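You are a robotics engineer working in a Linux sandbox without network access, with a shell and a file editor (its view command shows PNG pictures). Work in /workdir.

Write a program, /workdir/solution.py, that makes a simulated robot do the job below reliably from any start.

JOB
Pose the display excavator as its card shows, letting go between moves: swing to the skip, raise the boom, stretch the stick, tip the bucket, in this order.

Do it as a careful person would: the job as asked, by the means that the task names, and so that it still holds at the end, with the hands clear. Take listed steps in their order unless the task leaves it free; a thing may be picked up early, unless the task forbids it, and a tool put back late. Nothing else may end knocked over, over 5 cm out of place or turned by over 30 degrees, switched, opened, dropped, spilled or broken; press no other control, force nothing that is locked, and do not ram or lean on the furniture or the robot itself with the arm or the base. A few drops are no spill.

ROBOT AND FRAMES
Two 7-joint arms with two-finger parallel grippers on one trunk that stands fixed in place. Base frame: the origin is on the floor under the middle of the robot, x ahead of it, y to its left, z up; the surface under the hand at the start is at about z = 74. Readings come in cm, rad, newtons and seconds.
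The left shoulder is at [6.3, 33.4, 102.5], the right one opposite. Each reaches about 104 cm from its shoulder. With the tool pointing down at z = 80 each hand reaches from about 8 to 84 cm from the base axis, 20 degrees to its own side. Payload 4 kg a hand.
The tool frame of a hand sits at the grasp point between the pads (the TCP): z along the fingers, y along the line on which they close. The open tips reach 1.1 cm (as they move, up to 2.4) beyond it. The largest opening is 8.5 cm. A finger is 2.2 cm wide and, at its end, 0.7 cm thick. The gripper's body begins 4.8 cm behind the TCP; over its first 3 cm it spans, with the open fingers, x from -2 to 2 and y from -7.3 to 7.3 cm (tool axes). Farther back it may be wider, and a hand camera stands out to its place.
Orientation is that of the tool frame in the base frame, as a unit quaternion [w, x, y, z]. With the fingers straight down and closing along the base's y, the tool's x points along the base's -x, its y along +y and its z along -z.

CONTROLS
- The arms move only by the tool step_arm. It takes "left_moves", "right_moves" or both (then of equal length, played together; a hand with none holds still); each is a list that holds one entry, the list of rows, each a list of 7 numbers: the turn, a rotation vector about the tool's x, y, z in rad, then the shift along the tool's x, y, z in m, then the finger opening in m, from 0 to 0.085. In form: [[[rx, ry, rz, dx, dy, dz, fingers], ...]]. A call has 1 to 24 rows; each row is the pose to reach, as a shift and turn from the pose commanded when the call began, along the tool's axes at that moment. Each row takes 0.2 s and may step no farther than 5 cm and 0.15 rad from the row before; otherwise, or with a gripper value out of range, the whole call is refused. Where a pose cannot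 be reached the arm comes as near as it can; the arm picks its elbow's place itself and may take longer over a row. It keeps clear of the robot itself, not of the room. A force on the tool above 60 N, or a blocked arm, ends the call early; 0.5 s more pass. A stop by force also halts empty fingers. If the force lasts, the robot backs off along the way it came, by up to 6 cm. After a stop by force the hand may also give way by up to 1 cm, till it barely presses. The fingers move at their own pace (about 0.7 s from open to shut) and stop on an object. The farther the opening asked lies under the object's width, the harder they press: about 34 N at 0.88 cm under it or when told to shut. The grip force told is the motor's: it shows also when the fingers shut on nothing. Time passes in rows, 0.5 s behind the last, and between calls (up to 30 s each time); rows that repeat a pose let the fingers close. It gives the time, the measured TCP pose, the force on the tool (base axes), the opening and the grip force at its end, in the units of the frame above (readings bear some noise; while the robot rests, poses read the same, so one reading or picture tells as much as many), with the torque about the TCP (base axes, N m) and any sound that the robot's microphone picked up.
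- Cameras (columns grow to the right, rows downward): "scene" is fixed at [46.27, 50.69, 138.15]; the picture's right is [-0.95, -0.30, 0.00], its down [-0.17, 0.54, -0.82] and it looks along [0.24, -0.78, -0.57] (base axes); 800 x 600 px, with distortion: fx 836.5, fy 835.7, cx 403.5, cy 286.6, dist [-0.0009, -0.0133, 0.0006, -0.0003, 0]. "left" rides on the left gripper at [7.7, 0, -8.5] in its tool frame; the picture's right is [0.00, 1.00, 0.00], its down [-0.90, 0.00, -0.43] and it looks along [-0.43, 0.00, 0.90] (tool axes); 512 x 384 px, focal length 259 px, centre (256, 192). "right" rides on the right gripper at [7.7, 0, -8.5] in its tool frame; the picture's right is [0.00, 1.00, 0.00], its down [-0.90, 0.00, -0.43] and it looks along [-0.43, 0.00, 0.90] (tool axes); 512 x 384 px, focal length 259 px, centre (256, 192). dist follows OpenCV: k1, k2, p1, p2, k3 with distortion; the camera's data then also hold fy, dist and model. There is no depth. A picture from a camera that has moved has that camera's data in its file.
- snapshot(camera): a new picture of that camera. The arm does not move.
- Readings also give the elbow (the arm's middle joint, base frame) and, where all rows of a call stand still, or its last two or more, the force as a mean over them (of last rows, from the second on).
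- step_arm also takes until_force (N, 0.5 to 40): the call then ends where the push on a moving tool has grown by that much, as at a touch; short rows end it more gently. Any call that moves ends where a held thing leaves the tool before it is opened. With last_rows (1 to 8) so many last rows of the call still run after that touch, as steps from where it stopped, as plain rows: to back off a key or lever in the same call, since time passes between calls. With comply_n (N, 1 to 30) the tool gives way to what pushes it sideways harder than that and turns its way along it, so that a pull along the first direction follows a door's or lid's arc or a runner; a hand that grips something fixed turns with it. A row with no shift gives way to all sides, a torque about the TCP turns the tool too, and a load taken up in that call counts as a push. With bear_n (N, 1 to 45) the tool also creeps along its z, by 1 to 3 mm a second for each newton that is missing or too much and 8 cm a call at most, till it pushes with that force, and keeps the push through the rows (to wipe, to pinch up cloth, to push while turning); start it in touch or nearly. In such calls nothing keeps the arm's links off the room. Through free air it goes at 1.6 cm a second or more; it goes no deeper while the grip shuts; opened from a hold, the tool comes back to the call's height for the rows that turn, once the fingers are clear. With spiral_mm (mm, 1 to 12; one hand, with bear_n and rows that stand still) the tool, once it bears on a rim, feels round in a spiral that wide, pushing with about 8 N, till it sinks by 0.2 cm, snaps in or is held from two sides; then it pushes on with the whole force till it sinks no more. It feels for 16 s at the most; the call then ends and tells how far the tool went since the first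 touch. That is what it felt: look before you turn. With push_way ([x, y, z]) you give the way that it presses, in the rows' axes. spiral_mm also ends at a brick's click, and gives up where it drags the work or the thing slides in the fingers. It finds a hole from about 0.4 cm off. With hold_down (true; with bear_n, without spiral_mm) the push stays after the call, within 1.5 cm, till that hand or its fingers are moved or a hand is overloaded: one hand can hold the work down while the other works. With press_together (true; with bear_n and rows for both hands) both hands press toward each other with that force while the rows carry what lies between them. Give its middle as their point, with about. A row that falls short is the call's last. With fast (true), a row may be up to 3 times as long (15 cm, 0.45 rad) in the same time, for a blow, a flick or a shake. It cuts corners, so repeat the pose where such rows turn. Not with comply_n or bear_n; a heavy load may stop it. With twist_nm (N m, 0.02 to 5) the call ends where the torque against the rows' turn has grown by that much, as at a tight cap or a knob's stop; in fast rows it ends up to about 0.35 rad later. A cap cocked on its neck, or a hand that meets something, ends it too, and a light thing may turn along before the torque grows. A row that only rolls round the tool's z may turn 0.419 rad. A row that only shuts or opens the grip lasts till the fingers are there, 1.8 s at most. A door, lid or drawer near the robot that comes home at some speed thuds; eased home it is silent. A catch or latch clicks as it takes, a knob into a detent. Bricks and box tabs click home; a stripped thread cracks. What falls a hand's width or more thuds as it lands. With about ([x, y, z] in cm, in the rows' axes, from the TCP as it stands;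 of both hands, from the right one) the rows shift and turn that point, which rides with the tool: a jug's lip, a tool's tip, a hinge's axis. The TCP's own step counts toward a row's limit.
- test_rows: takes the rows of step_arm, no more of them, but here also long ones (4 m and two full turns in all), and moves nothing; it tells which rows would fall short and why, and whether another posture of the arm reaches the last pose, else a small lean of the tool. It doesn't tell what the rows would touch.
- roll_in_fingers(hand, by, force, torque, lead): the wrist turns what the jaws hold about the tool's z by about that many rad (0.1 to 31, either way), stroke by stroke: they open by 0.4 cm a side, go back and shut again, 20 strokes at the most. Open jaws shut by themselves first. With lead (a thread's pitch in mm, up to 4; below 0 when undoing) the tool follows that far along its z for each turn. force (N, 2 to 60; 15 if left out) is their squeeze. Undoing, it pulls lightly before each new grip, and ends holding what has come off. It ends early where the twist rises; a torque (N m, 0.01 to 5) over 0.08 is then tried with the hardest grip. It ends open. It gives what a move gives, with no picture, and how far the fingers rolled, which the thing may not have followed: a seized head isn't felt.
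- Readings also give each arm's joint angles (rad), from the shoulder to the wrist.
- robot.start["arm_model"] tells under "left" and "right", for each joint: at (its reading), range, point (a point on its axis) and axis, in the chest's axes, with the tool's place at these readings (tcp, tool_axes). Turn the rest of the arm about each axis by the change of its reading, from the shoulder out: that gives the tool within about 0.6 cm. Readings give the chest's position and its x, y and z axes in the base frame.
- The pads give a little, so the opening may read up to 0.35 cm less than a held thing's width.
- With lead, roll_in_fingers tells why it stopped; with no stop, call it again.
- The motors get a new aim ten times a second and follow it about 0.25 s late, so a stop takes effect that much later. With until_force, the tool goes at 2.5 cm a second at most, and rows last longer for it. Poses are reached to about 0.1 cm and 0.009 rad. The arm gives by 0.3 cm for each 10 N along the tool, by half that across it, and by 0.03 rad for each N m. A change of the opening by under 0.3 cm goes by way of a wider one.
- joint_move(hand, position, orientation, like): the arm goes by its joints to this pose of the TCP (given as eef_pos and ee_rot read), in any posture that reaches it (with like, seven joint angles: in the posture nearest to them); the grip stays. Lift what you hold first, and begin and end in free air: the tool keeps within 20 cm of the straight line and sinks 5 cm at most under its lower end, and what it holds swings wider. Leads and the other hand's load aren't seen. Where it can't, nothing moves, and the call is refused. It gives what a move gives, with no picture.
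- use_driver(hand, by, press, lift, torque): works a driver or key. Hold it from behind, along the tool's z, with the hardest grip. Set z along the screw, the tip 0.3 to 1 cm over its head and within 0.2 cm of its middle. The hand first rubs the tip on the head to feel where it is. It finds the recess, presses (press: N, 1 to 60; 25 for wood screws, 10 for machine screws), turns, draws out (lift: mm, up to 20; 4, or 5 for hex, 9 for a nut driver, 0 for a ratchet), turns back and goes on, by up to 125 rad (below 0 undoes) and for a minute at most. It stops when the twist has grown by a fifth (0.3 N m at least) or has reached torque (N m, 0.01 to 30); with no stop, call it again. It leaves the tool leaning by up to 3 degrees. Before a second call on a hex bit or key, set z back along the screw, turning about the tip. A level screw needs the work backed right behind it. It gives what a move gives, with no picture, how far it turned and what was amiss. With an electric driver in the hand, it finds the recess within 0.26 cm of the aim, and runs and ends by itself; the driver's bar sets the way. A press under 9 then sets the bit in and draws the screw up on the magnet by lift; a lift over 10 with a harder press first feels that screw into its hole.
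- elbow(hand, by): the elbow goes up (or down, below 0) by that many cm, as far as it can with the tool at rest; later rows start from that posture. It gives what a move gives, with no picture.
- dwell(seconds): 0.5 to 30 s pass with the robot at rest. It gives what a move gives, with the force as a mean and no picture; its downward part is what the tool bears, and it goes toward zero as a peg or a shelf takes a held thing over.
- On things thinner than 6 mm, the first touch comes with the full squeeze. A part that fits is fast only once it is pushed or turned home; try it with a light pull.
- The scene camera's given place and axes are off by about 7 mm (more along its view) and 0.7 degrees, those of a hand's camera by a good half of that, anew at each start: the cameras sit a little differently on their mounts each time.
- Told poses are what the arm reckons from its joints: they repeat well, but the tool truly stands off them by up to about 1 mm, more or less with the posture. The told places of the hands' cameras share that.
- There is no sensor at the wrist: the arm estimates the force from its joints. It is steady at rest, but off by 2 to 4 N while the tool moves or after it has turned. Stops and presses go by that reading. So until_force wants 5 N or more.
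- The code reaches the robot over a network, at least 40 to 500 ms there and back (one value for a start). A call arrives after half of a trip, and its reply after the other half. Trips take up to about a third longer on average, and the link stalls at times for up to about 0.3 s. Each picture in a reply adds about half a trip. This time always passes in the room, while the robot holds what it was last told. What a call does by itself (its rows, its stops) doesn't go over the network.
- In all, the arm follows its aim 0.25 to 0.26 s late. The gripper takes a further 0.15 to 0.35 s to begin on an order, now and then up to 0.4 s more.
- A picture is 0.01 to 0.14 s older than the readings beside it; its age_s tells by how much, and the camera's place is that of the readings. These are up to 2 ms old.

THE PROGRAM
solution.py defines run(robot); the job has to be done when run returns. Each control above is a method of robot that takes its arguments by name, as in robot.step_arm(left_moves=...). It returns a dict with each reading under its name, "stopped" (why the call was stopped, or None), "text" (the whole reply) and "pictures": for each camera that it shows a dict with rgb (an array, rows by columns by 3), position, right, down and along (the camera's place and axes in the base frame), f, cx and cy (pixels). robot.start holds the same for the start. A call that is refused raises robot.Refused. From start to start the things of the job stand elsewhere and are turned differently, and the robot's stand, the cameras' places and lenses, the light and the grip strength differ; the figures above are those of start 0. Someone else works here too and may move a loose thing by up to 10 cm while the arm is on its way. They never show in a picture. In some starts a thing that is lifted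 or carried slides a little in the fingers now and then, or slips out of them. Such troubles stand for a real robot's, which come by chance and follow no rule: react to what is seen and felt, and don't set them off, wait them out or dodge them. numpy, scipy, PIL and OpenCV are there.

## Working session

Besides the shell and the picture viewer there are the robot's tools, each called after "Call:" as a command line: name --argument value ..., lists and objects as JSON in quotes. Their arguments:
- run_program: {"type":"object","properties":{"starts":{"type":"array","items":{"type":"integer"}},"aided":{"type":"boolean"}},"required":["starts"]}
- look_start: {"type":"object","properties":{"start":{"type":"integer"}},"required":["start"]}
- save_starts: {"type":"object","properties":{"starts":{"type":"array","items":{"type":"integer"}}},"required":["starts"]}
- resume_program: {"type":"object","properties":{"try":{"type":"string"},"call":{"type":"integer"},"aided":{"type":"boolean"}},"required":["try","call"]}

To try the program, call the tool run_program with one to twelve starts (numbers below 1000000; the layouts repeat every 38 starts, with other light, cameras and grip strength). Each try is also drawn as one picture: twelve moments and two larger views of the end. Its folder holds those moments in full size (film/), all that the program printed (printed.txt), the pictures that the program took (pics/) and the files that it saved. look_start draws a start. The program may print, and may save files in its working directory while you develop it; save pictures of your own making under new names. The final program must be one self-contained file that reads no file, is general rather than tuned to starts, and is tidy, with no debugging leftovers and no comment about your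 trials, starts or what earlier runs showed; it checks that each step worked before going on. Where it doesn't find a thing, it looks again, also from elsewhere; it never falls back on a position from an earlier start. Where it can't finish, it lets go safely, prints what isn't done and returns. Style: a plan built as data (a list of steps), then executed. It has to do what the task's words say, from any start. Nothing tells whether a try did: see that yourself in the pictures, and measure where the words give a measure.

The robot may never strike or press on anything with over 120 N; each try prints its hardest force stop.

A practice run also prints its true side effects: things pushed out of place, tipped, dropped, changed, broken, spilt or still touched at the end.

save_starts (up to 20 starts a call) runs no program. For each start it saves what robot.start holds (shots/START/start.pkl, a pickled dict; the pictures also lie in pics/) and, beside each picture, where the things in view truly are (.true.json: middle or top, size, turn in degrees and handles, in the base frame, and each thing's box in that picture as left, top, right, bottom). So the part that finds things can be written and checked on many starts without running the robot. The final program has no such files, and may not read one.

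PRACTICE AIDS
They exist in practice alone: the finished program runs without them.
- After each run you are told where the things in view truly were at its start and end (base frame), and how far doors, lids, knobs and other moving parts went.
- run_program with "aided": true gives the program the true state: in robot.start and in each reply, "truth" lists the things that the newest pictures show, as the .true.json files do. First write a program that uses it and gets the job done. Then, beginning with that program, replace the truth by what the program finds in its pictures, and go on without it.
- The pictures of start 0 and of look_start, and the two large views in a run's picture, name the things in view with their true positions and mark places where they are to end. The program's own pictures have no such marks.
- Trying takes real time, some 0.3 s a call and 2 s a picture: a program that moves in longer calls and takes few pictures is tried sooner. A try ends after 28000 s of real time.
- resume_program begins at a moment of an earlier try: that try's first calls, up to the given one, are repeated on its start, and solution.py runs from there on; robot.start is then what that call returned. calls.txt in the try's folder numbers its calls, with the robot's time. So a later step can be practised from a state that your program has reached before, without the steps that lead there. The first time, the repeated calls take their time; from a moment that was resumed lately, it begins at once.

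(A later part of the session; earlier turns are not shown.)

```bash
cd /workdir && wc -l src/*.py && cat src/a_head.py src/b_model.py src/c_vision.py
```

```text
   64 src/a_head.py
   88 src/b_model.py
  196 src/c_vision.py
  237 src/d_arm.py
  165 src/e_job.py
  750 total
"""Pose the display excavator: swing to the skip, raise the boom, stretch the stick, tip the bucket.

A solid model of the display is fitted to camera pictures to find where it stands and how its
joints are set.  Each move is a light grip on one part, an arc about that part's hinge, a release
and a fresh look.  Lengths are in cm, the excavator's angles in degrees, the robot's in rad.
"""
from dataclasses import dataclass
from itertools import product

import cv2
import numpy as np
from scipy.optimize import least_squares
from scipy.spatial import ConvexHull, cKDTree
from scipy.spatial.transform import Rotation

TABLE_HEIGHT = 74.0
UP = np.array([0.0, 0.0, 1.0])


class Unfinished(Exception):
    """The job cannot go on."""


# ---------------------------------------------------------------- poses

def unit(vector):
    return np.asarray(vector, float) / np.linalg.norm(vector)


def pose(axes=np.eye(3), origin=(0, 0, 0)):
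    matrix = np.eye(4)
    matrix[:3, :3], matrix[:3, 3] = axes, origin
    return matrix


def shift(x, y, z):
    return pose(origin=(x, y, z))


def turn(axis, degrees, centre=(0, 0, 0)):
    axes = cv2.Rodrigues(np.radians(degrees) * np.asarray(axis, float))[0]
    return pose(axes, centre - axes @ centre)


def carry(frame, points):
    return points @ frame[:3, :3].T + frame[:3, 3]


def gap(a, b):
    """Distance and angle between two poses."""
    return (np.linalg.norm(a[:3, 3] - b[:3, 3]),
            Rotation.from_matrix(a[:3, :3].T @ b[:3, :3]).magnitude())


def between(a, b, stride=3.0, sweep=0.12):
    """Evenly spaced poses that lead straight from a to b."""
    distance, angle = gap(a, b)
    count = int(max(1, np.ceil(distance / stride), np.ceil(angle / sweep)))
    spin = Rotation.from_matrix(a[:3, :3].T @ b[:3, :3]).as_rotvec()
    return [pose(a[:3, :3] @ Rotation.from_rotvec(spin * t).as_matrix(),
                 a[:3, 3] + (b[:3, 3] - a[:3, 3]) * t)
            for t in np.arange(1, count + 1) / count]


# ---------------------------------------------------------------- the display's shape
# Its frame lies on the table under the slewing ring: x along the tracks, y to their left, z up.
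# Parts are drawn in the folded pose, from which the joint angles are counted.

HOUSE, BOOM, STICK, BUCKET, TRACKS, PLINTH, SKIP = range(7)
HINGES = {BOOM: (1.8, 0, 7.5), STICK: (19.0, 0, 15.0), BUCKET: (13.95, 0, 7.9)}
TRAVEL = {HOUSE: (-15, 75), BOOM: (0, 26), STICK: (0, 85), BUCKET: (0, 70)}
PLINTH_SKEW = 26.0

# For each paint, a mix of red, green and blue that is higher on it than beside it.
CONTRAST = {"orange": (1.0, 0, -1.6), "blue": (-1.2, 0, 1.0), "sand": (0.6, 0.6, 0),
            "dark": (-0.4, -0.4, -0.4), "white": (0, 0, 1.0), "grey": (-1.0, 0, 0)}
ALIKE = {"grey": ("dark", "blue"), "dark": ("grey", "blue")}


class Solid:
    """A convex part between two outlines with matching corners."""

    def __init__(self, link, paint, near, far):
        self.link, self.paint = link, paint
        near, far = np.array(near, float), np.array(far, float)
        self.corners = np.vstack([near, far])
        self.planes = np.unique(ConvexHull(self.corners).equations.round(5), axis=0)
        starts = np.vstack([near, far, near])
        ends = np.vstack([np.roll(near, 1, 0), np.roll(far, 1, 0), far])
        counts = np.ceil(np.linalg.norm(ends - starts, axis=1) / 0.6).astype(int)
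        self.edge_points = np.vstack([a + np.outer((np.arange(n) + 0.5) / n, b - a)
                                      for a, b, n in zip(starts, ends, counts)])
        self.edge_ways = np.repeat([unit(b - a) for a, b in zip(starts, ends)], counts, axis=0)
        inward = self.corners.mean(0) - self.edge_points
        self.inner_points = self.edge_points + 0.4 * inward / np.linalg.norm(inward, axis=1, keepdims=True)

    def depth(self, eye, rays):
        """How far each ray goes before it meets the part; infinite where it misses."""
        outside = self.planes[:, :3] @ eye + self.planes[:, 3]
        slope = rays @ self.planes[:, :3].T
        reach = -outside / np.where(np.abs(slope) < 1e-9, 1e-9, slope)
        enter = np.where(slope <= -1e-9, reach, 0).max(1)
        leave = np.where(slope > -1e-9, reach, np.inf).min(1)
        return np.where(enter < leave, enter, np.inf)


def prism(link, paint, sides, outline):
    return Solid(link, paint, *[[(x, y, z) for x, z in outline] for y in sides])


def block(link, paint, xs, ys, zs):
    return prism(link, paint, ys, [(xs[0], zs[0]), (xs[1], zs[0]), (xs[1], zs[1]), (xs[0], zs[1])])


def rectangle(x, y, z):
    return [(-x, -y, z), (x, -y, z), (x, y, z), (-x, y, z)]


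TRACK = [(-6.8, 1.7), (6.8, 1.7), (7.8, 2.7), (7.8, 3.9), (6.8, 4.95), (-6.8, 4.95),
         (-7.8, 3.9), (-7.8, 2.7)]
SOLIDS = [
    block(PLINTH, "dark", (-11.25, 29.25), (-10.85, 16.1), (0, 1.55)),
    block(PLINTH, "sand", (-10.6, 28.6), (-10.15, 15.45), (1.55, 1.65)),
    Solid(SKIP, "blue", rectangle(3.25, 2.85, 1.65), rectangle(4.0, 3.4, 4.9)),
    prism(TRACKS, "dark", (-5.4, -2.9), TRACK),
    prism(TRACKS, "dark", (2.9, 5.4), TRACK),
    prism(HOUSE, "orange", (-4.8, 4.8),
          [(-7.7, 5.85), (0.05, 5.85), (0.05, 9.55), (-7.7, 9.55), (-8.2, 9.0), (-8.2, 6.4)]),
    block(HOUSE, "orange", (0.05, 3.55), (-4.8, -2.2), (5.85, 8.3)),
    block(HOUSE, "white", (0.2, 4.7), (2.3, 4.9), (5.85, 11.5)),
    block(HOUSE, "grey", (-7.3, -2.9), (-3.35, 3.35), (9.55, 10.0)),
    prism(BOOM, "orange", (-0.9, 0.9),
          [(1.4, 7.9), (2.3, 7.2), (9.1, 14.2), (9.6, 16.9), (8.0, 16.85), (7.1, 16.1)]),
    prism(BOOM, "orange", (-0.9, 0.9), [(9.1, 14.2), (19.2, 14.5), (19.2, 15.6), (9.6, 16.9)]),
    prism(STICK, "orange", (-0.65, 0.65),
          [(13.5, 8.3), (14.3, 7.7), (20.1, 14.7), (21.25, 17.9), (20.7, 18.35), (18.0, 15.6)]),
    prism(BUCKET, "grey", (-2.0, 2.0),
          [(10.1, 9.55), (9.85, 7.4), (10.35, 6.1), (11.55, 5.75), (13.05, 6.55), (13.45, 9.2)]),
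]


def link_frames(stand, joints, skip):
    """Frames of all links, from (x, y, z, heading), the joint angles and the skip's
    (bearing, distance, twist)."""
    tracks = shift(*stand[:3]) @ turn(UP, stand[3])
    frames = [tracks @ turn(UP, joints[HOUSE])]
    for link in (BOOM, STICK, BUCKET):
        frames.append(frames[-1] @ turn((0, -1, 0), joints[link], HINGES[link]))
    return np.array(frames + [tracks, tracks @ turn(UP, PLINTH_SKEW),
                              tracks @ turn(UP, skip[0]) @ shift(skip[1], 0, 0) @ turn(UP, skip[2])])


# ---------------------------------------------------------------- seeing

class View:
    """One picture with its camera."""

    def __init__(self, name, picture):
        self.name = name
        axes = np.array([picture["right"], picture["down"], picture["along"]]).T
        self.camera = pose(Rotation.from_matrix(axes).as_matrix(), picture["position"])
        self.focal = np.array([picture["f"], picture.get("fy", picture["f"])])
        self.centre = np.array([picture["cx"], picture["cy"]]) - 0.5
        self.radial = np.array(picture.get("dist", (0, 0)))[:2]
        self.rgb = cv2.GaussianBlur(np.asarray(picture["rgb"], np.float32), (0, 0), 0.7)
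        self.size = np.array(self.rgb.shape[1::-1])
        red, green, blue = np.moveaxis(self.rgb + 4, 2, 0)
        self.masks = {"orange": (blue < 0.36 * red) & (green > 0.45 * red) & (green < 0.85 * red),
                      "blue": (red < 0.6 * blue) & (green < 0.75 * blue)}

    def placed(self, mount):
        """The camera's pose, corrected for how it sits on its mount."""
        return self.camera @ pose(cv2.Rodrigues(np.array(mount[3:], float))[0], mount[:3])

    def project(self, points, mount=np.zeros(6)):
        camera = self.placed(mount)
        local = (points - camera[:3, 3]) @ camera[:3, :3]
        flat = local[..., :2] / np.maximum(local[..., 2:], 1e-3)
        spread = np.minimum((flat ** 2).sum(-1, keepdims=True), 1.0)
        flat = flat * (1 + spread * (self.radial[0] + spread * self.radial[1]))
        return flat * self.focal + self.centre

    def shows(self, pixels):
        """Whether pixels lie in the picture, clear of the hand's own open fingers."""
        inside = ((pixels > 3) & (pixels < self.size - 4)).all(-1)
        if self.name == "scene":
            return inside
        flat = (pixels - self.centre) / self.focal
        return inside & ~((np.abs(flat[..., 0]) > 0.29) & (flat[..., 1] > 0.15))

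    def painted(self, paint, points):
        """Whether the picture has that paint where the points fall."""
        pixels = self.project(points)
        cells = np.clip(pixels + 0.5, 0, self.size - 1).astype(int)
        return self.masks[paint][cells[..., 1], cells[..., 0]] & self.shows(pixels)

    def outline(self, frames, mount):
        """Visible points of the parts' outlines: link, point, pixel, inward normal, contrast."""
        owner = np.concatenate([np.full(len(s.edge_points), i) for i, s in enumerate(SOLIDS)])
        local = np.vstack([s.edge_points for s in SOLIDS])
        points = np.vstack([carry(frames[s.link], s.edge_points) for s in SOLIDS])
        ways = np.vstack([s.edge_ways @ frames[s.link][:3, :3].T for s in SOLIDS])
        pixels = self.project(points, mount)
        along = self.project(points + 0.1 * ways, mount) - pixels
        normals = along[:, ::-1] * (1, -1) / (np.linalg.norm(along, axis=1, keepdims=True) + 1e-9)
        camera = self.placed(mount)
        beside = np.vstack([pixels + 1.2 * normals, pixels - 1.2 * normals])
        rays = np.c_[(beside - self.centre) / self.focal, np.ones(len(beside))] @ camera[:3, :3].T
        depths = np.array([s.depth(carry(np.linalg.inv(frames[s.link]), camera[:3, 3]),
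                                   rays @ frames[s.link][:3, :3]) for s in SOLIDS])
        depths = depths.reshape(len(SOLIDS), 2, -1)
        first = np.where(np.isfinite(depths.min(0)), depths.argmin(0), -1)
        on_part = np.isfinite(depths[owner, :, np.arange(len(owner))]).T
        inner, outer = np.where(on_part[0], first, first[::-1])
        behind = np.where(on_part[0], *depths.min(0)[::-1])
        differs = np.array([[other not in (s.paint, *ALIKE.get(s.paint, ()))
                             for other in [t.paint for t in SOLIDS] + [None]] for s in SOLIDS])
        keep = ((on_part[0] != on_part[1]) & (inner == owner) & differs[owner, outer]
                & (behind > (points - camera[:3, 3]) @ camera[:3, 2] - 0.5) & self.shows(pixels))
        normals *= np.where(on_part[0], 1, -1)[:, None]
        links = np.array([s.link for s in SOLIDS])[owner]
        mixes = np.array([CONTRAST[s.paint] for s in SOLIDS])[owner]
        return links[keep], local[keep], pixels[keep], normals[keep], mixes[keep]

    def find_edges(self, pixels, normals, mixes, span):
        """The offset along each normal to the likeliest edge, and whether there is one."""
        if not len(pixels):
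            return np.zeros(0), np.zeros(0, bool)
        offsets = np.arange(-span - 1.0, span + 1.1, 0.5)
        grid = (pixels[:, None] + offsets[:, None] * normals[:, None]).astype(np.float32)
        colours = cv2.remap(self.rgb, grid, None, cv2.INTER_LINEAR, borderMode=cv2.BORDER_REPLICATE)
        level = np.einsum("nkc,nc->nk", colours, mixes)
        rise = (level[:, 2:] - level[:, :-2]) / self.rgb.mean()
        before, middle, after = rise[:, :-2], rise[:, 1:-1], rise[:, 2:]
        merit = np.where((middle >= before) & (middle > after) & (middle > 0.035), middle, 0)
        merit = merit * np.exp(-(offsets[2:-2] / span) ** 2)
        best = np.arange(len(pixels)), merit.argmax(1)
        bend = np.minimum(before[best] - 2 * middle[best] + after[best], -1e-6)
        fine = np.clip((before[best] - after[best]) / (2 * bend), -0.5, 0.5)
        return offsets[2:-2][best[1]] + 0.5 * fine, merit[best] > 0


class Display:
    """What is known of the display: its stand, its joints, the skip and the cameras' mounts."""

    LEEWAY = {"stand": (3, 3, 2, 10), "joints": (10, 10, 10, 10), "skip": (10, 3, 10),
              "left": (0.3, 0.3, 0.3, 0.007, 0.007, 0.007),
              "right": (0.3, 0.3, 0.3, 0.007, 0.007, 0.007)}

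    def __init__(self):
        self.state = {name: np.zeros(len(leeway)) for name, leeway in self.LEEWAY.items()}

    def frames(self, **changes):
        state = {**self.state, **changes}
        return link_frames(state["stand"], state["joints"], state["skip"])

    def locate(self, views):
        """Search the robot's surroundings for the folded excavator's orange silhouette."""
        body = np.vstack([s.inner_points[::2 if s.link != HOUSE else 4] for s in SOLIDS if s.paint == "orange"])
        bare = np.array([(x, side * y, z) for side in (-1, 1) for x, y, z in
                         [(x, 9, 6) for x in range(-10, 7, 2)] + [(x, 6, 15) for x in range(10, 25, 2)]]
                        + [(-12, y, 6) for y in range(-6, 7, 2)], float)

        def match(stands):
            c, s = np.cos(np.radians(stands[:, 2:])), np.sin(np.radians(stands[:, 2:]))
            scores = 0
            for (x, y, z), weight in ((body.T, 1.0), (bare.T, -1.0)):
                points = np.stack(np.broadcast_arrays(stands[:, :1] + c * x - s * y,
                                                      stands[:, 1:2] + s * x + c * y,
                                                      TABLE_HEIGHT + z), -1)
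                scores += weight * np.array([v.painted("orange", points).mean(1) for v in views])
            return scores

        grid = np.array(list(product(range(15, 106, 3), range(-96, 97, 3), range(0, 360, 12))), float)
        grid = grid[np.any([v.painted("orange", np.c_[grid[:, :2] + d, np.full(len(grid), TABLE_HEIGHT + 8)])
                            for v in views for d in product((-3, 0, 3), repeat=2)], 0)]
        if not len(grid):
            return False
        scores = np.concatenate([match(part).sum(0) for part in np.array_split(grid, 1 + len(grid) // 2000)])
        stands = grid[np.argsort(-scores)[:12]]
        for scale in (1.0, 1.0, 0.5, 0.25, 0.12):
            moves = np.array(list(product(range(-2, 3), repeat=3))) * (scale, scale, 4 * scale)
            stands = np.array([(s + moves)[match(s + moves).sum(0).argmax()] for s in stands])
        scores = match(stands)
        best = scores.sum(0).argmax()
        self.state["stand"] = np.array([*stands[best, :2], TABLE_HEIGHT, stands[best, 2]])
        self.quality = scores[:, best]
        return scores[:, best].max() > 0.5

    def find_skip(self, views):
        """Search the slewing range for the blue skip."""
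        points = next(s for s in SOLIDS if s.link == SKIP).inner_points
        places = np.array(list(product(np.arange(*TRAVEL[HOUSE], 1.5), np.arange(14, 34, 0.7), [0.0])))
        clouds = np.array([carry(self.frames(skip=place)[SKIP], points) for place in places])
        scores = np.array([view.painted("blue", clouds).mean(1) for view in views])
        total = scores.sum(0)
        self.state["skip"] = places[total >= 0.97 * total.max()].mean(0)
        return scores[:, total.argmax()].max() > 0.6

    def agreement(self, views, within=1.0, **changes):
        """For each link, how many of its outline points lie on an edge, and how many it has."""
        frames, hits, counts = self.frames(**changes), np.zeros(7), np.zeros(7)
        for view in views:
            links, _, pixels, normals, mixes = view.outline(frames, self.state[view.name])
            offsets, found = view.find_edges(pixels, normals, mixes, within + 2)
            hits += np.bincount(links, found & (np.abs(offsets) < within), 7)
            counts += np.bincount(links, minlength=7)
        return hits, counts

    def scan_joints(self, views):
        """Set each joint in turn to the angle, of its whole travel, that the pictures bear out best."""
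        for link, (low, high) in TRAVEL.items():
            trials = np.tile(self.state["joints"], (int((high - low) / 2.5) + 1, 1))
            trials[:, link] = np.linspace(low, high, len(trials))
            tallies = [self.agreement(views, 2.0, joints=trial) for trial in trials]
            self.state["joints"] = trials[np.argmax([hits[link] / (counts[link] + 5) for hits, counts in tallies])]

    def fit(self, views, names, spans):
        """Draw the model's outlines onto the pictures' edges by changing the named parts of the state."""
        leeway = np.concatenate([self.LEEWAY[name] for name in names])
        first = np.concatenate([self.state[name] for name in names])
        cuts = np.cumsum([len(self.LEEWAY[name]) for name in names])[:-1]

        def changed(x):
            return {**self.state, **dict(zip(names, np.split(first + x * leeway, cuts)))}

        def misses(x, matches, scale):
            state = changed(x)
            frames = self.frames(**state)
            errors = np.concatenate([
                ((view.project(np.einsum("nij,nj->ni", frames[links, :3, :3], local) + frames[links, :3, 3],
                               state[view.name]) - targets) * normals).sum(1)
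                for view, links, local, targets, normals in matches])
            softened = np.sign(errors) * scale * np.sqrt(np.log1p((errors / scale) ** 2))
            return np.r_[softened, x]

        x = np.zeros(len(first))
        for span in spans:
            matches = []
            for view in views:
                links, local, pixels, normals, mixes = view.outline(self.frames(), self.state[view.name])
                offsets, found = view.find_edges(pixels, normals, mixes, span)
                targets = pixels + offsets[:, None] * normals
                matches.append((view, links[found], local[found], targets[found], normals[found]))
            x = least_squares(misses, x, args=(matches, span / 4), max_nfev=8).x
            self.state = changed(x)
```

```bash
cd /workdir && cat src/d_arm.py src/e_job.py; ls runs dev
```

```text
# ---------------------------------------------------------------- the arms

FULL_OPENING = 8.5
CAMERA = pose(Rotation.from_matrix([[0, -0.9, -0.43], [1, 0, 0], [0, -0.43, 0.9]]).as_matrix(),
              (7.7, 0, -8.5))

# Balls that enclose the hand, as x, y, z and radius in the tool frame.
HAND_BALLS = np.array([(0, 4.6, 0, 2.0), (0, -4.6, 0, 2.0), (0, 4.6, -4.5, 3.2), (0, -4.6, -4.5, 3.2),
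                       (0, 0, -9, 4.5), (7.7, 0, -8.5, 2.8), (5, 0, -15, 4.5), (-5, 0, -10, 2.8),
                       (0, 0, -16, 4.8), (0, 0, -23, 4.8)])
LINK_RADIUS = 6.0


class Arm:
    """One arm: its kinematics, its readings and its elementary moves."""

    def __init__(self, robot, hand):
        self.robot, self.hand = robot, hand
        model = robot.start["arm_model"][hand]
        chest = pose(np.array(robot.start["chest axes"]).T, robot.start["chest position"])
        self.zero = np.array(model["at"])
        self.low, self.high = np.array(model["range"]).T
        self.points = carry(chest, np.array(model["point"]))
        self.axes = np.array([unit(chest[:3, :3] @ axis) for axis in model["axis"]])
        self.tool = chest @ pose(np.array(model["tool_axes"]).T, model["tcp"])
        self.shoulder = self.points[1]
        self.reading = robot.start
        self.aim, self.opening = self.measured(), FULL_OPENING
        self.parked = False

    def read(self, name):
        return np.array(self.reading[f"{self.hand}_{name}"])

    def measured(self):
        return pose(Rotation.from_quat(np.roll(self.read("ee_rot"), -1)).as_matrix(), self.read("eef_pos"))

    def posture(self):
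        return self.read("joint angles")

    def forward(self, postures):
        """Tool poses, joint points and joint axes for an array of postures."""
        moved = np.tile(np.eye(4), (len(postures), 1, 1))
        points, axes = [], []
        for point, axis, angle in zip(self.points, self.axes, (postures - self.zero).T):
            points.append(moved[:, :3, :3] @ point + moved[:, :3, 3])
            axes.append(moved[:, :3, :3] @ axis)
            cross, angle = np.cross(np.eye(3), axis), angle[:, None, None]
            moved[:, :3, :3] @= np.eye(3) + np.sin(angle) * cross + (1 - np.cos(angle)) * (cross @ cross)
            moved[:, :3, 3] = points[-1] - moved[:, :3, :3] @ point
        return moved @ self.tool, np.stack(points, 1), np.stack(axes, 1)

    def solve(self, postures, goal, rounds):
        """Postures near the given ones that put the tool at the goal, and which of them do."""
        for _ in range(rounds):
            tools, points, axes = self.forward(postures)
            spin = Rotation.from_matrix(goal[:3, :3] @ tools[:, :3, :3].transpose(0, 2, 1)).as_rotvec()
            error = np.c_[(goal[:3, 3] - tools[:, :3, 3]) / 30, spin]
            rates = np.concatenate([np.cross(axes, tools[:, None, :3, 3] - points) / 30, axes], 2)
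            change = (rates @ np.linalg.solve(rates.transpose(0, 2, 1) @ rates + 2e-3 * np.eye(6),
                                              error[..., None]))[..., 0]
            postures = postures + change / np.maximum(1, 2 * np.abs(change).max(1, keepdims=True))
        return postures, np.linalg.norm(error, axis=1) < 0.004

    def slack(self, postures):
        """The least distance of any joint from its limit."""
        return np.minimum(postures - self.low, self.high - postures).min(-1)

    def balls(self, postures):
        """Centres and radii of balls round the base, the upper arm, the forearm and the hand."""
        tools, points, _ = self.forward(postures)
        links = [points[:, a] + t * (points[:, b] - points[:, a])
                 for a, b in ((0, 1), (1, 3), (3, 5)) for t in (0.2, 0.4, 0.6, 0.8, 1.0)]
        hand = HAND_BALLS[:, :3] @ tools[:, :3, :3].transpose(0, 2, 1) + tools[:, None, :3, 3]
        return (np.concatenate([np.stack(links, 1), hand], 1),
                np.r_[np.full(len(links), LINK_RADIUS), HAND_BALLS[:, 3]])

    def rows(self, poses):
        local = [np.linalg.inv(self.aim) @ p for p in poses]
        return [[[*Rotation.from_matrix(p[:3, :3]).as_rotvec().tolist(), *(p[:3, 3] / 100).tolist(),
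                  self.opening / 100] for p in local]]

    def follow(self, poses, **limits):
        """Lead the tool through poses; whether it got to the last."""
        self.parked = False
        for first in range(0, len(poses), 24):
            part = poses[first:first + 24]
            self.reading = self.robot.step_arm(**{f"{self.hand}_moves": self.rows(part)}, **limits)
            self.aim = part[-1]
            distance, angle = gap(self.aim, self.measured())
            if self.reading["stopped"] or distance > 0.8 or angle > 0.08:
                self.aim = self.measured()
                return False
        return True

    def slide(self, goal, force=10):
        """Go straight to a pose, stopping at a touch."""
        return self.follow(between(self.aim, goal, stride=0.5), until_force=force)

    def set_fingers(self, opening):
        self.opening = float(np.clip(opening, 0, FULL_OPENING))
        self.follow([self.aim] * 4)

    def can_follow(self, poses):
        reply = self.robot.test_rows(**{f"{self.hand}_moves": self.rows(poses)})
        print("TEST", {k: v for k, v in reply.items() if k not in ("truth", "pictures") and not k.startswith(("left_", "right_"))})
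        return "short" not in reply["text"] or "no row" in reply["text"].lower()

    def travel(self, route):
        """Go by the joints through postures, in legs short enough to keep to the planned line."""
        self.parked = False
        for goal in route:
            start = self.posture()
            legs = int(np.ceil(np.abs((goal - start) * (1, 1, 1, 1, 0.7, 0.7, 0.4)).max() / 0.7))
            for posture in np.linspace(start, goal, legs + 1)[1:]:
                tool = self.forward(posture[None])[0][0]
                try:
                    self.reading = self.robot.joint_move(
                        hand=self.hand, position=tool[:3, 3].tolist(), like=posture.tolist(),
                        orientation=np.roll(Rotation.from_matrix(tool[:3, :3]).as_quat(), 1).tolist())
                except self.robot.Refused as e:
                    print("REFUSED", e)
                    return False
                self.aim = self.measured()
                print("  leg", self.hand, self.reading["time"], np.round(gap(tool, self.aim), 3), (self.posture() - posture).round(2), self.reading["stopped"])
                if self.reading["stopped"] or np.abs(self.posture() - posture).max() > 0.3:
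                    return False
        return True

    def picture(self):
        return View(self.hand, self.robot.snapshot(camera=self.hand)["pictures"][self.hand])


class Planner:
    """Chooses a hand and a posture for a tool path, and brings the hand there clear of the room."""

    def __init__(self, robot):
        self.arms = [Arm(robot, "left"), Arm(robot, "right")]
        self.random = np.random.default_rng(0)
        self.frames = None

    def other(self, arm):
        return self.arms[1 - self.arms.index(arm)]

    def room_clearance(self, arm, postures):
        """Distance from the tables' loads, the cards and wall behind the plinth, and the arm itself."""
        centres, radii = arm.balls(postures)
        hand = slice(-len(HAND_BALLS), None)
        height = centres[..., 2] - TABLE_HEIGHT
        own = (np.linalg.norm(centres[:, hand, None] - centres[:, None, :9], axis=-1)
               - radii[hand, None] - radii[:9])
        if self.frames is None:
            room = height - 20
        else:
            back = carry(np.linalg.inv(self.frames[PLINTH]), centres)[..., 1]
            room = np.minimum.reduce([height - 5, 32 - back, np.maximum(17 - back, height - 26)])
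        return np.minimum.reduce([(room - radii)[:, 5:].min(1), own.min((1, 2)),
                                  (centres[:, hand, 0] - radii[hand] - arm.shoulder[0]).min(1)])

    def free_clearance(self, arm, postures):
        """As room_clearance, but also from the excavator and the other arm."""
        centres, radii = arm.balls(postures)
        others, other_radii = self.other(arm).balls(self.other(arm).posture()[None])
        clear = cKDTree(others[0]).query(centres)[0] - other_radii.max() - 2
        if self.frames is not None:
            parts = np.vstack([carry(self.frames[s.link], s.edge_points[::3]) for s in SOLIDS if s.link != PLINTH])
            clear = np.minimum(clear, cKDTree(parts).query(centres, distance_upper_bound=25)[0] - 2)
        return np.minimum((clear - radii).min(1), self.room_clearance(arm, postures))

    def postures(self, arm, path):
        """The best few postures from which the arm can follow a tool path, each with its cost."""
        if np.linalg.norm(path[0][:3, 3] - arm.shoulder) > 100:
            return []
        seeds = np.vstack([arm.posture() + self.random.normal(0, 0.4, (40, 7)),
                           self.random.uniform(arm.low, arm.high, (260, 7))])
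        starts, solved = arm.solve(seeds, path[0], 30)
        starts = (starts + np.pi) % (2 * np.pi) - np.pi
        starts = starts[solved & (arm.slack(starts) > 0.05)]
        if not len(starts):
            return []
        now, slack, clear = starts, np.inf, np.inf
        for tool in path:
            now, solved = arm.solve(now, tool, 7)
            slack = np.minimum(slack, np.where(solved, arm.slack(now), -1))
            clear = np.minimum(clear, self.room_clearance(arm, now))
        low_elbow = np.maximum(0, arm.shoulder[2] + 12 - arm.forward(starts)[1][:, 3, 2])
        costs = (12 * np.maximum(0, 0.3 - slack) + 0.2 * np.maximum(0, 6 - clear) + 0.06 * low_elbow
                 + 0.15 * np.abs(starts - arm.posture()).sum(1))
        return [(costs[i], starts[i], slack[i], clear[i]) for i in np.argsort(costs) if slack[i] > 0.02 and clear[i] > 0][:3]

    def route(self, arm, goal):
        """Postures that lead to the goal through free air, or None."""
        start = arm.posture()
        at_ends = self.free_clearance(arm, np.array([start, goal]))
        if at_ends[1] < 0:
            return None
        shares = np.linspace(0, 1, 16)[:, None, None]
        needed = np.minimum(4.0, at_ends[:, None, None] - 0.3 + 5 * shares[..., 0])
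        for spread, count in ((0.0, 1), (0.25, 120), (0.5, 200), (0.9, 300)):
            vias = np.clip((start + goal) / 2 + self.random.normal(0, spread, (count, 7)),
                           arm.low + 0.1, arm.high - 0.1)
            for end, least in zip((start, goal), needed):
                if len(vias):
                    clear = self.free_clearance(arm, (end + shares * (vias - end)).reshape(-1, 7))
                    vias = vias[(clear.reshape(len(shares), -1) >= least).all(0)]
            if len(vias):
                lengths = np.linalg.norm(vias - start, axis=1) + np.linalg.norm(vias - goal, axis=1)
                return [vias[lengths.argmin()], goal] if spread else [goal]
        return None

    def park(self, arm):
        """Draw a hand back to its own side, pointing down."""
        if arm.parked:
            return True
        place = shift(arm.shoulder[0] + 22, arm.shoulder[1] + np.copysign(22, arm.shoulder[1]), TABLE_HEIGHT + 36)
        options = [option for yaw in range(0, 360, 90)
                   for option in self.postures(arm, [place @ turn(UP, yaw) @ turn((0, 1, 0), 180)])]
        for _, posture, *_ in sorted(options, key=lambda option: option[0]):
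            route = self.route(arm, posture)
            if route and arm.travel(route):
                arm.parked = True
                break
        return arm.parked

    def reach(self, choices, arms=None):
        """Bring a hand to the first pose of one of the (penalty, path, tag) choices.
        Gives the arm and the tag, or None."""
        options = [(cost + penalty + 1.5 * arm.parked, arm, posture, path, tag, extra, penalty)
                   for arm in arms or self.arms for penalty, path, tag in choices
                   for cost, posture, *extra in self.postures(arm, path)]
        for cost, arm, posture, path, tag, extra, penalty in sorted(options, key=lambda option: option[0])[:20]:
            route = self.park(self.other(arm)) and self.route(arm, posture)
            print(" option", arm.hand, round(cost, 2), penalty, posture.round(2), np.round(extra, 2), route and len(route))
            if route and arm.travel(route) and (len(path) == 1 or arm.can_follow(path)):
                return arm, tag
        return None


# ---------------------------------------------------------------- the plan

@dataclass(frozen=True)
class Grip:
    """Where the fingers take a part, in the folded pose."""
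    link: int
    point: tuple
    approach: tuple
    closing: tuple
    leans: tuple
    short: float
    width: float
    opening: float

    def tools(self):
        """The tool poses that make this grip, each with a penalty for its lean."""
        for lean, side in product(self.leans, (1, -1)):
            y, z = side * unit(self.closing), unit(self.approach)
            tool = (shift(*self.point) @ turn(unit(self.closing), lean)
                    @ pose(np.column_stack([np.cross(y, z), y, z])) @ shift(0, 0, -self.short))
            yield 0.02 * abs(lean - self.leans[0]), tool


@dataclass(frozen=True)
class Step:
    """One pose of the card: a joint, its goal, and how far the hand goes on to seat it there."""
    name: str
    joint: int
    grip: Grip
    goal: float
    overrun: float
    tolerance: float


def make_plan(skip_bearing):
    boom = Grip(BOOM, (14.5, 0, 15.3), approach=(0, 0, -1), closing=(0, -1, 0),
                leans=(10, 0, 20, -10), short=1.0, width=1.8, opening=4.5)
    stick = Grip(STICK, (16.7, 0, 10.5), approach=(0, 1, 0), closing=(-0.815, 0, 0.58),
                 leans=(0, 12, 24, -12), short=1.0, width=3.3, opening=4.5)
    bucket = Grip(BUCKET, (12.05, -2.0, 7.5), approach=(0, 1, 0), closing=(0.1, 0, 0.995),
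                  leans=(0, 10, 20, -10, -20), short=0.6, width=3.75, opening=5.4)
    return [
        Step("swing to the skip", HOUSE, boom, skip_bearing, overrun=0.4, tolerance=2.5),
        Step("raise the boom", BOOM, boom, TRAVEL[BOOM][1], overrun=2.5, tolerance=1.8),
        Step("stretch the stick", STICK, stick, TRAVEL[STICK][1], overrun=3.5, tolerance=3.0),
        Step("tip the bucket", BUCKET, bucket, TRAVEL[BUCKET][1], overrun=4.0, tolerance=4.5),
    ]


# ---------------------------------------------------------------- doing it

STANDOFF = 10.0
SQUEEZE = 0.4


class Job:
    def __init__(self, robot):
        self.robot = robot
        self.planner = Planner(robot)
        self.display = Display()
        self.engaged = None

    def look(self, target, bearings, rises, distance, rolls=(0, 180), arms=None):
        """A hand's picture of a point, from one of the given directions; None if out of reach."""
        choices = []
        for (i, bearing), (j, rise), roll in product(enumerate(bearings), enumerate(rises), rolls):
            camera = (shift(*target) @ turn(UP, bearing + 90) @ turn((1, 0, 0), -90 - rise)
                      @ turn(UP, roll) @ shift(0, 0.08 * distance, -distance))
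            choices.append((0.4 * (i + j), [camera @ np.linalg.inv(CAMERA)], None))
        reached = self.planner.reach(choices, arms)
        if not reached:
            return None
        self.robot.dwell(seconds=0.5)
        return reached[0].picture()

    def look_at_display(self, bearings, rises, **options):
        """Look from bearings that are counted from the boom's heading."""
        house = self.display.frames()[HOUSE]
        heading = np.degrees(np.arctan2(house[1, 0], house[0, 0]))
        target = carry(house, np.array([10.0, 0, 9 + self.display.state["joints"][BOOM] / 6]))
        return self.look(target, [heading + b for b in bearings], rises, **{"distance": 31, **options})

    def survey(self):
        display = self.display
        tr = {t["name"]: t for t in self.robot.start["truth"]}
        a = (tr.get("model stick ram rod") or tr["model boom"])["axis"]
        display.state["stand"] = np.array([*tr["model cab"]["pivot"][:2], 74, round(np.degrees(np.arctan2(a[1], a[0])) + 90)])
        display.state["skip"] = np.array([50.0, 24, 0])
        self.planner.frames = display.frames()
        self.look_at_display((-90, -60, -120), (70, 60), distance=38, rolls=(0, 90, 180, 270))
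        self.look_at_display((-90, -70, -110), (35, 45, 25))
        self.look_at_display((-130, -150, -50), (50, 40), rolls=(90, 270))

    def inspect(self):
        self.look_at_display((-90, -105, -75), (30, 40, 20))
        tr = {t["name"]: t for t in self.robot.snapshot(camera="scene")["truth"]}
        for link, (n, z, s) in enumerate([("cab", 0, 1), ("boom", 0, 1), ("stick", 45, 1), ("bucket", 70, -1)]):
            if "model " + n in tr:
                self.display.state["joints"][link] = z + s * tr["model " + n]["now"]
        print("JOINTS", self.display.state["joints"])
        self.planner.frames = self.display.frames()

    def arc(self, step, tool, stride):
        """Tool poses that carry the gripped part from where it is to just past its goal."""
        joints = self.display.state["joints"]
        end = step.goal + np.copysign(step.overrun, step.goal - joints[step.joint])
        angles = np.linspace(joints[step.joint], end, 2 + int(abs(end - joints[step.joint]) / stride))
        settings = np.tile(joints, (len(angles), 1))
        settings[:, step.joint] = angles
        return [self.display.frames(joints=setting)[step.grip.link] @ tool for setting in settings]

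    def take_hold(self, arm, grip):
        """Close lightly on a part; whether the fingers found it, at its own width."""
        for squeeze in (SQUEEZE, 2 * SQUEEZE):
            arm.set_fingers(grip.width - squeeze)
            if arm.read("grasp_force") > 6:
                return abs(arm.read("gripper_width") - grip.width) < 0.5
        return False

    def let_go(self):
        """Open the fingers and draw the hand straight back from the part."""
        if self.engaged:
            arm, grip = self.engaged
            arm.set_fingers(grip.opening)
            clear = arm.aim @ shift(0, 0, -STANDOFF)
            arm.slide(clear)
            if gap(arm.measured(), clear)[0] > STANDOFF / 2:
                raise Unfinished("the hand cannot draw back from the model")
            arm.set_fingers(FULL_OPENING)
            self.engaged = None

    def move(self, step):
        """Grip the step's part, turn it about its hinge and let go."""
        choices = []
        for penalty, tool in step.grip.tools():
            arc = self.arc(step, tool, stride=12)
            back = shift(0, 0, -STANDOFF)
            choices.append((penalty, [arc[0] @ back, *arc, arc[-1] @ back], tool))
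        reached = self.planner.reach(choices)
        if not reached:
            raise Unfinished(f"no hand can reach the part to {step.name}")
        arm, tool = reached
        arc = self.arc(step, tool, stride=2)
        self.engaged = arm, step.grip
        arm.set_fingers(step.grip.opening)
        def rep(tag): print("   ", tag, arm.reading["time"], "F", arm.read("contact_force"), "w", arm.read("gripper_width"), "g", arm.read("grasp_force"), "gap", np.round(gap(arm.aim, arm.measured()), 3), "q", arm.posture(), arm.reading["stopped"], [t["now"] for n in ("cab", "boom", "stick", "bucket") for t in arm.reading.get("truth", []) if t["name"] == "model " + n])
        if arm.slide(arc[0], force=8):
            rep("in")
            if self.take_hold(arm, step.grip):
                rep("held")
                arm.follow(arc[1:], until_force=18)
        rep("end")
        self.let_go()
        rep("out")


def run(robot):
    job = Job(robot)
    job.survey()
    for step in make_plan(job.display.state["skip"][0]):
        print("STEP", step.name)
        job.move(step)
        job.display.state["joints"][step.joint] = step.goal
        job.planner.frames = job.display.frames()
        job.inspect()
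dev:
ba.py
card.png
exp2.py
explore1.py
geo.py
kin.py
lib.py
m1.py
m2.py
reach.py
rect.py
s.png
s2.png
sheet.py
sheet0.png
sheet1.png
sheet2.png
sheet3.png
sheet4.png
sheet5.png
sheet6.png
t1.py
t2.py
t3.py
tr.py
tv.py
x0.npy

runs:
002_start1
004_start0
005_start0
```

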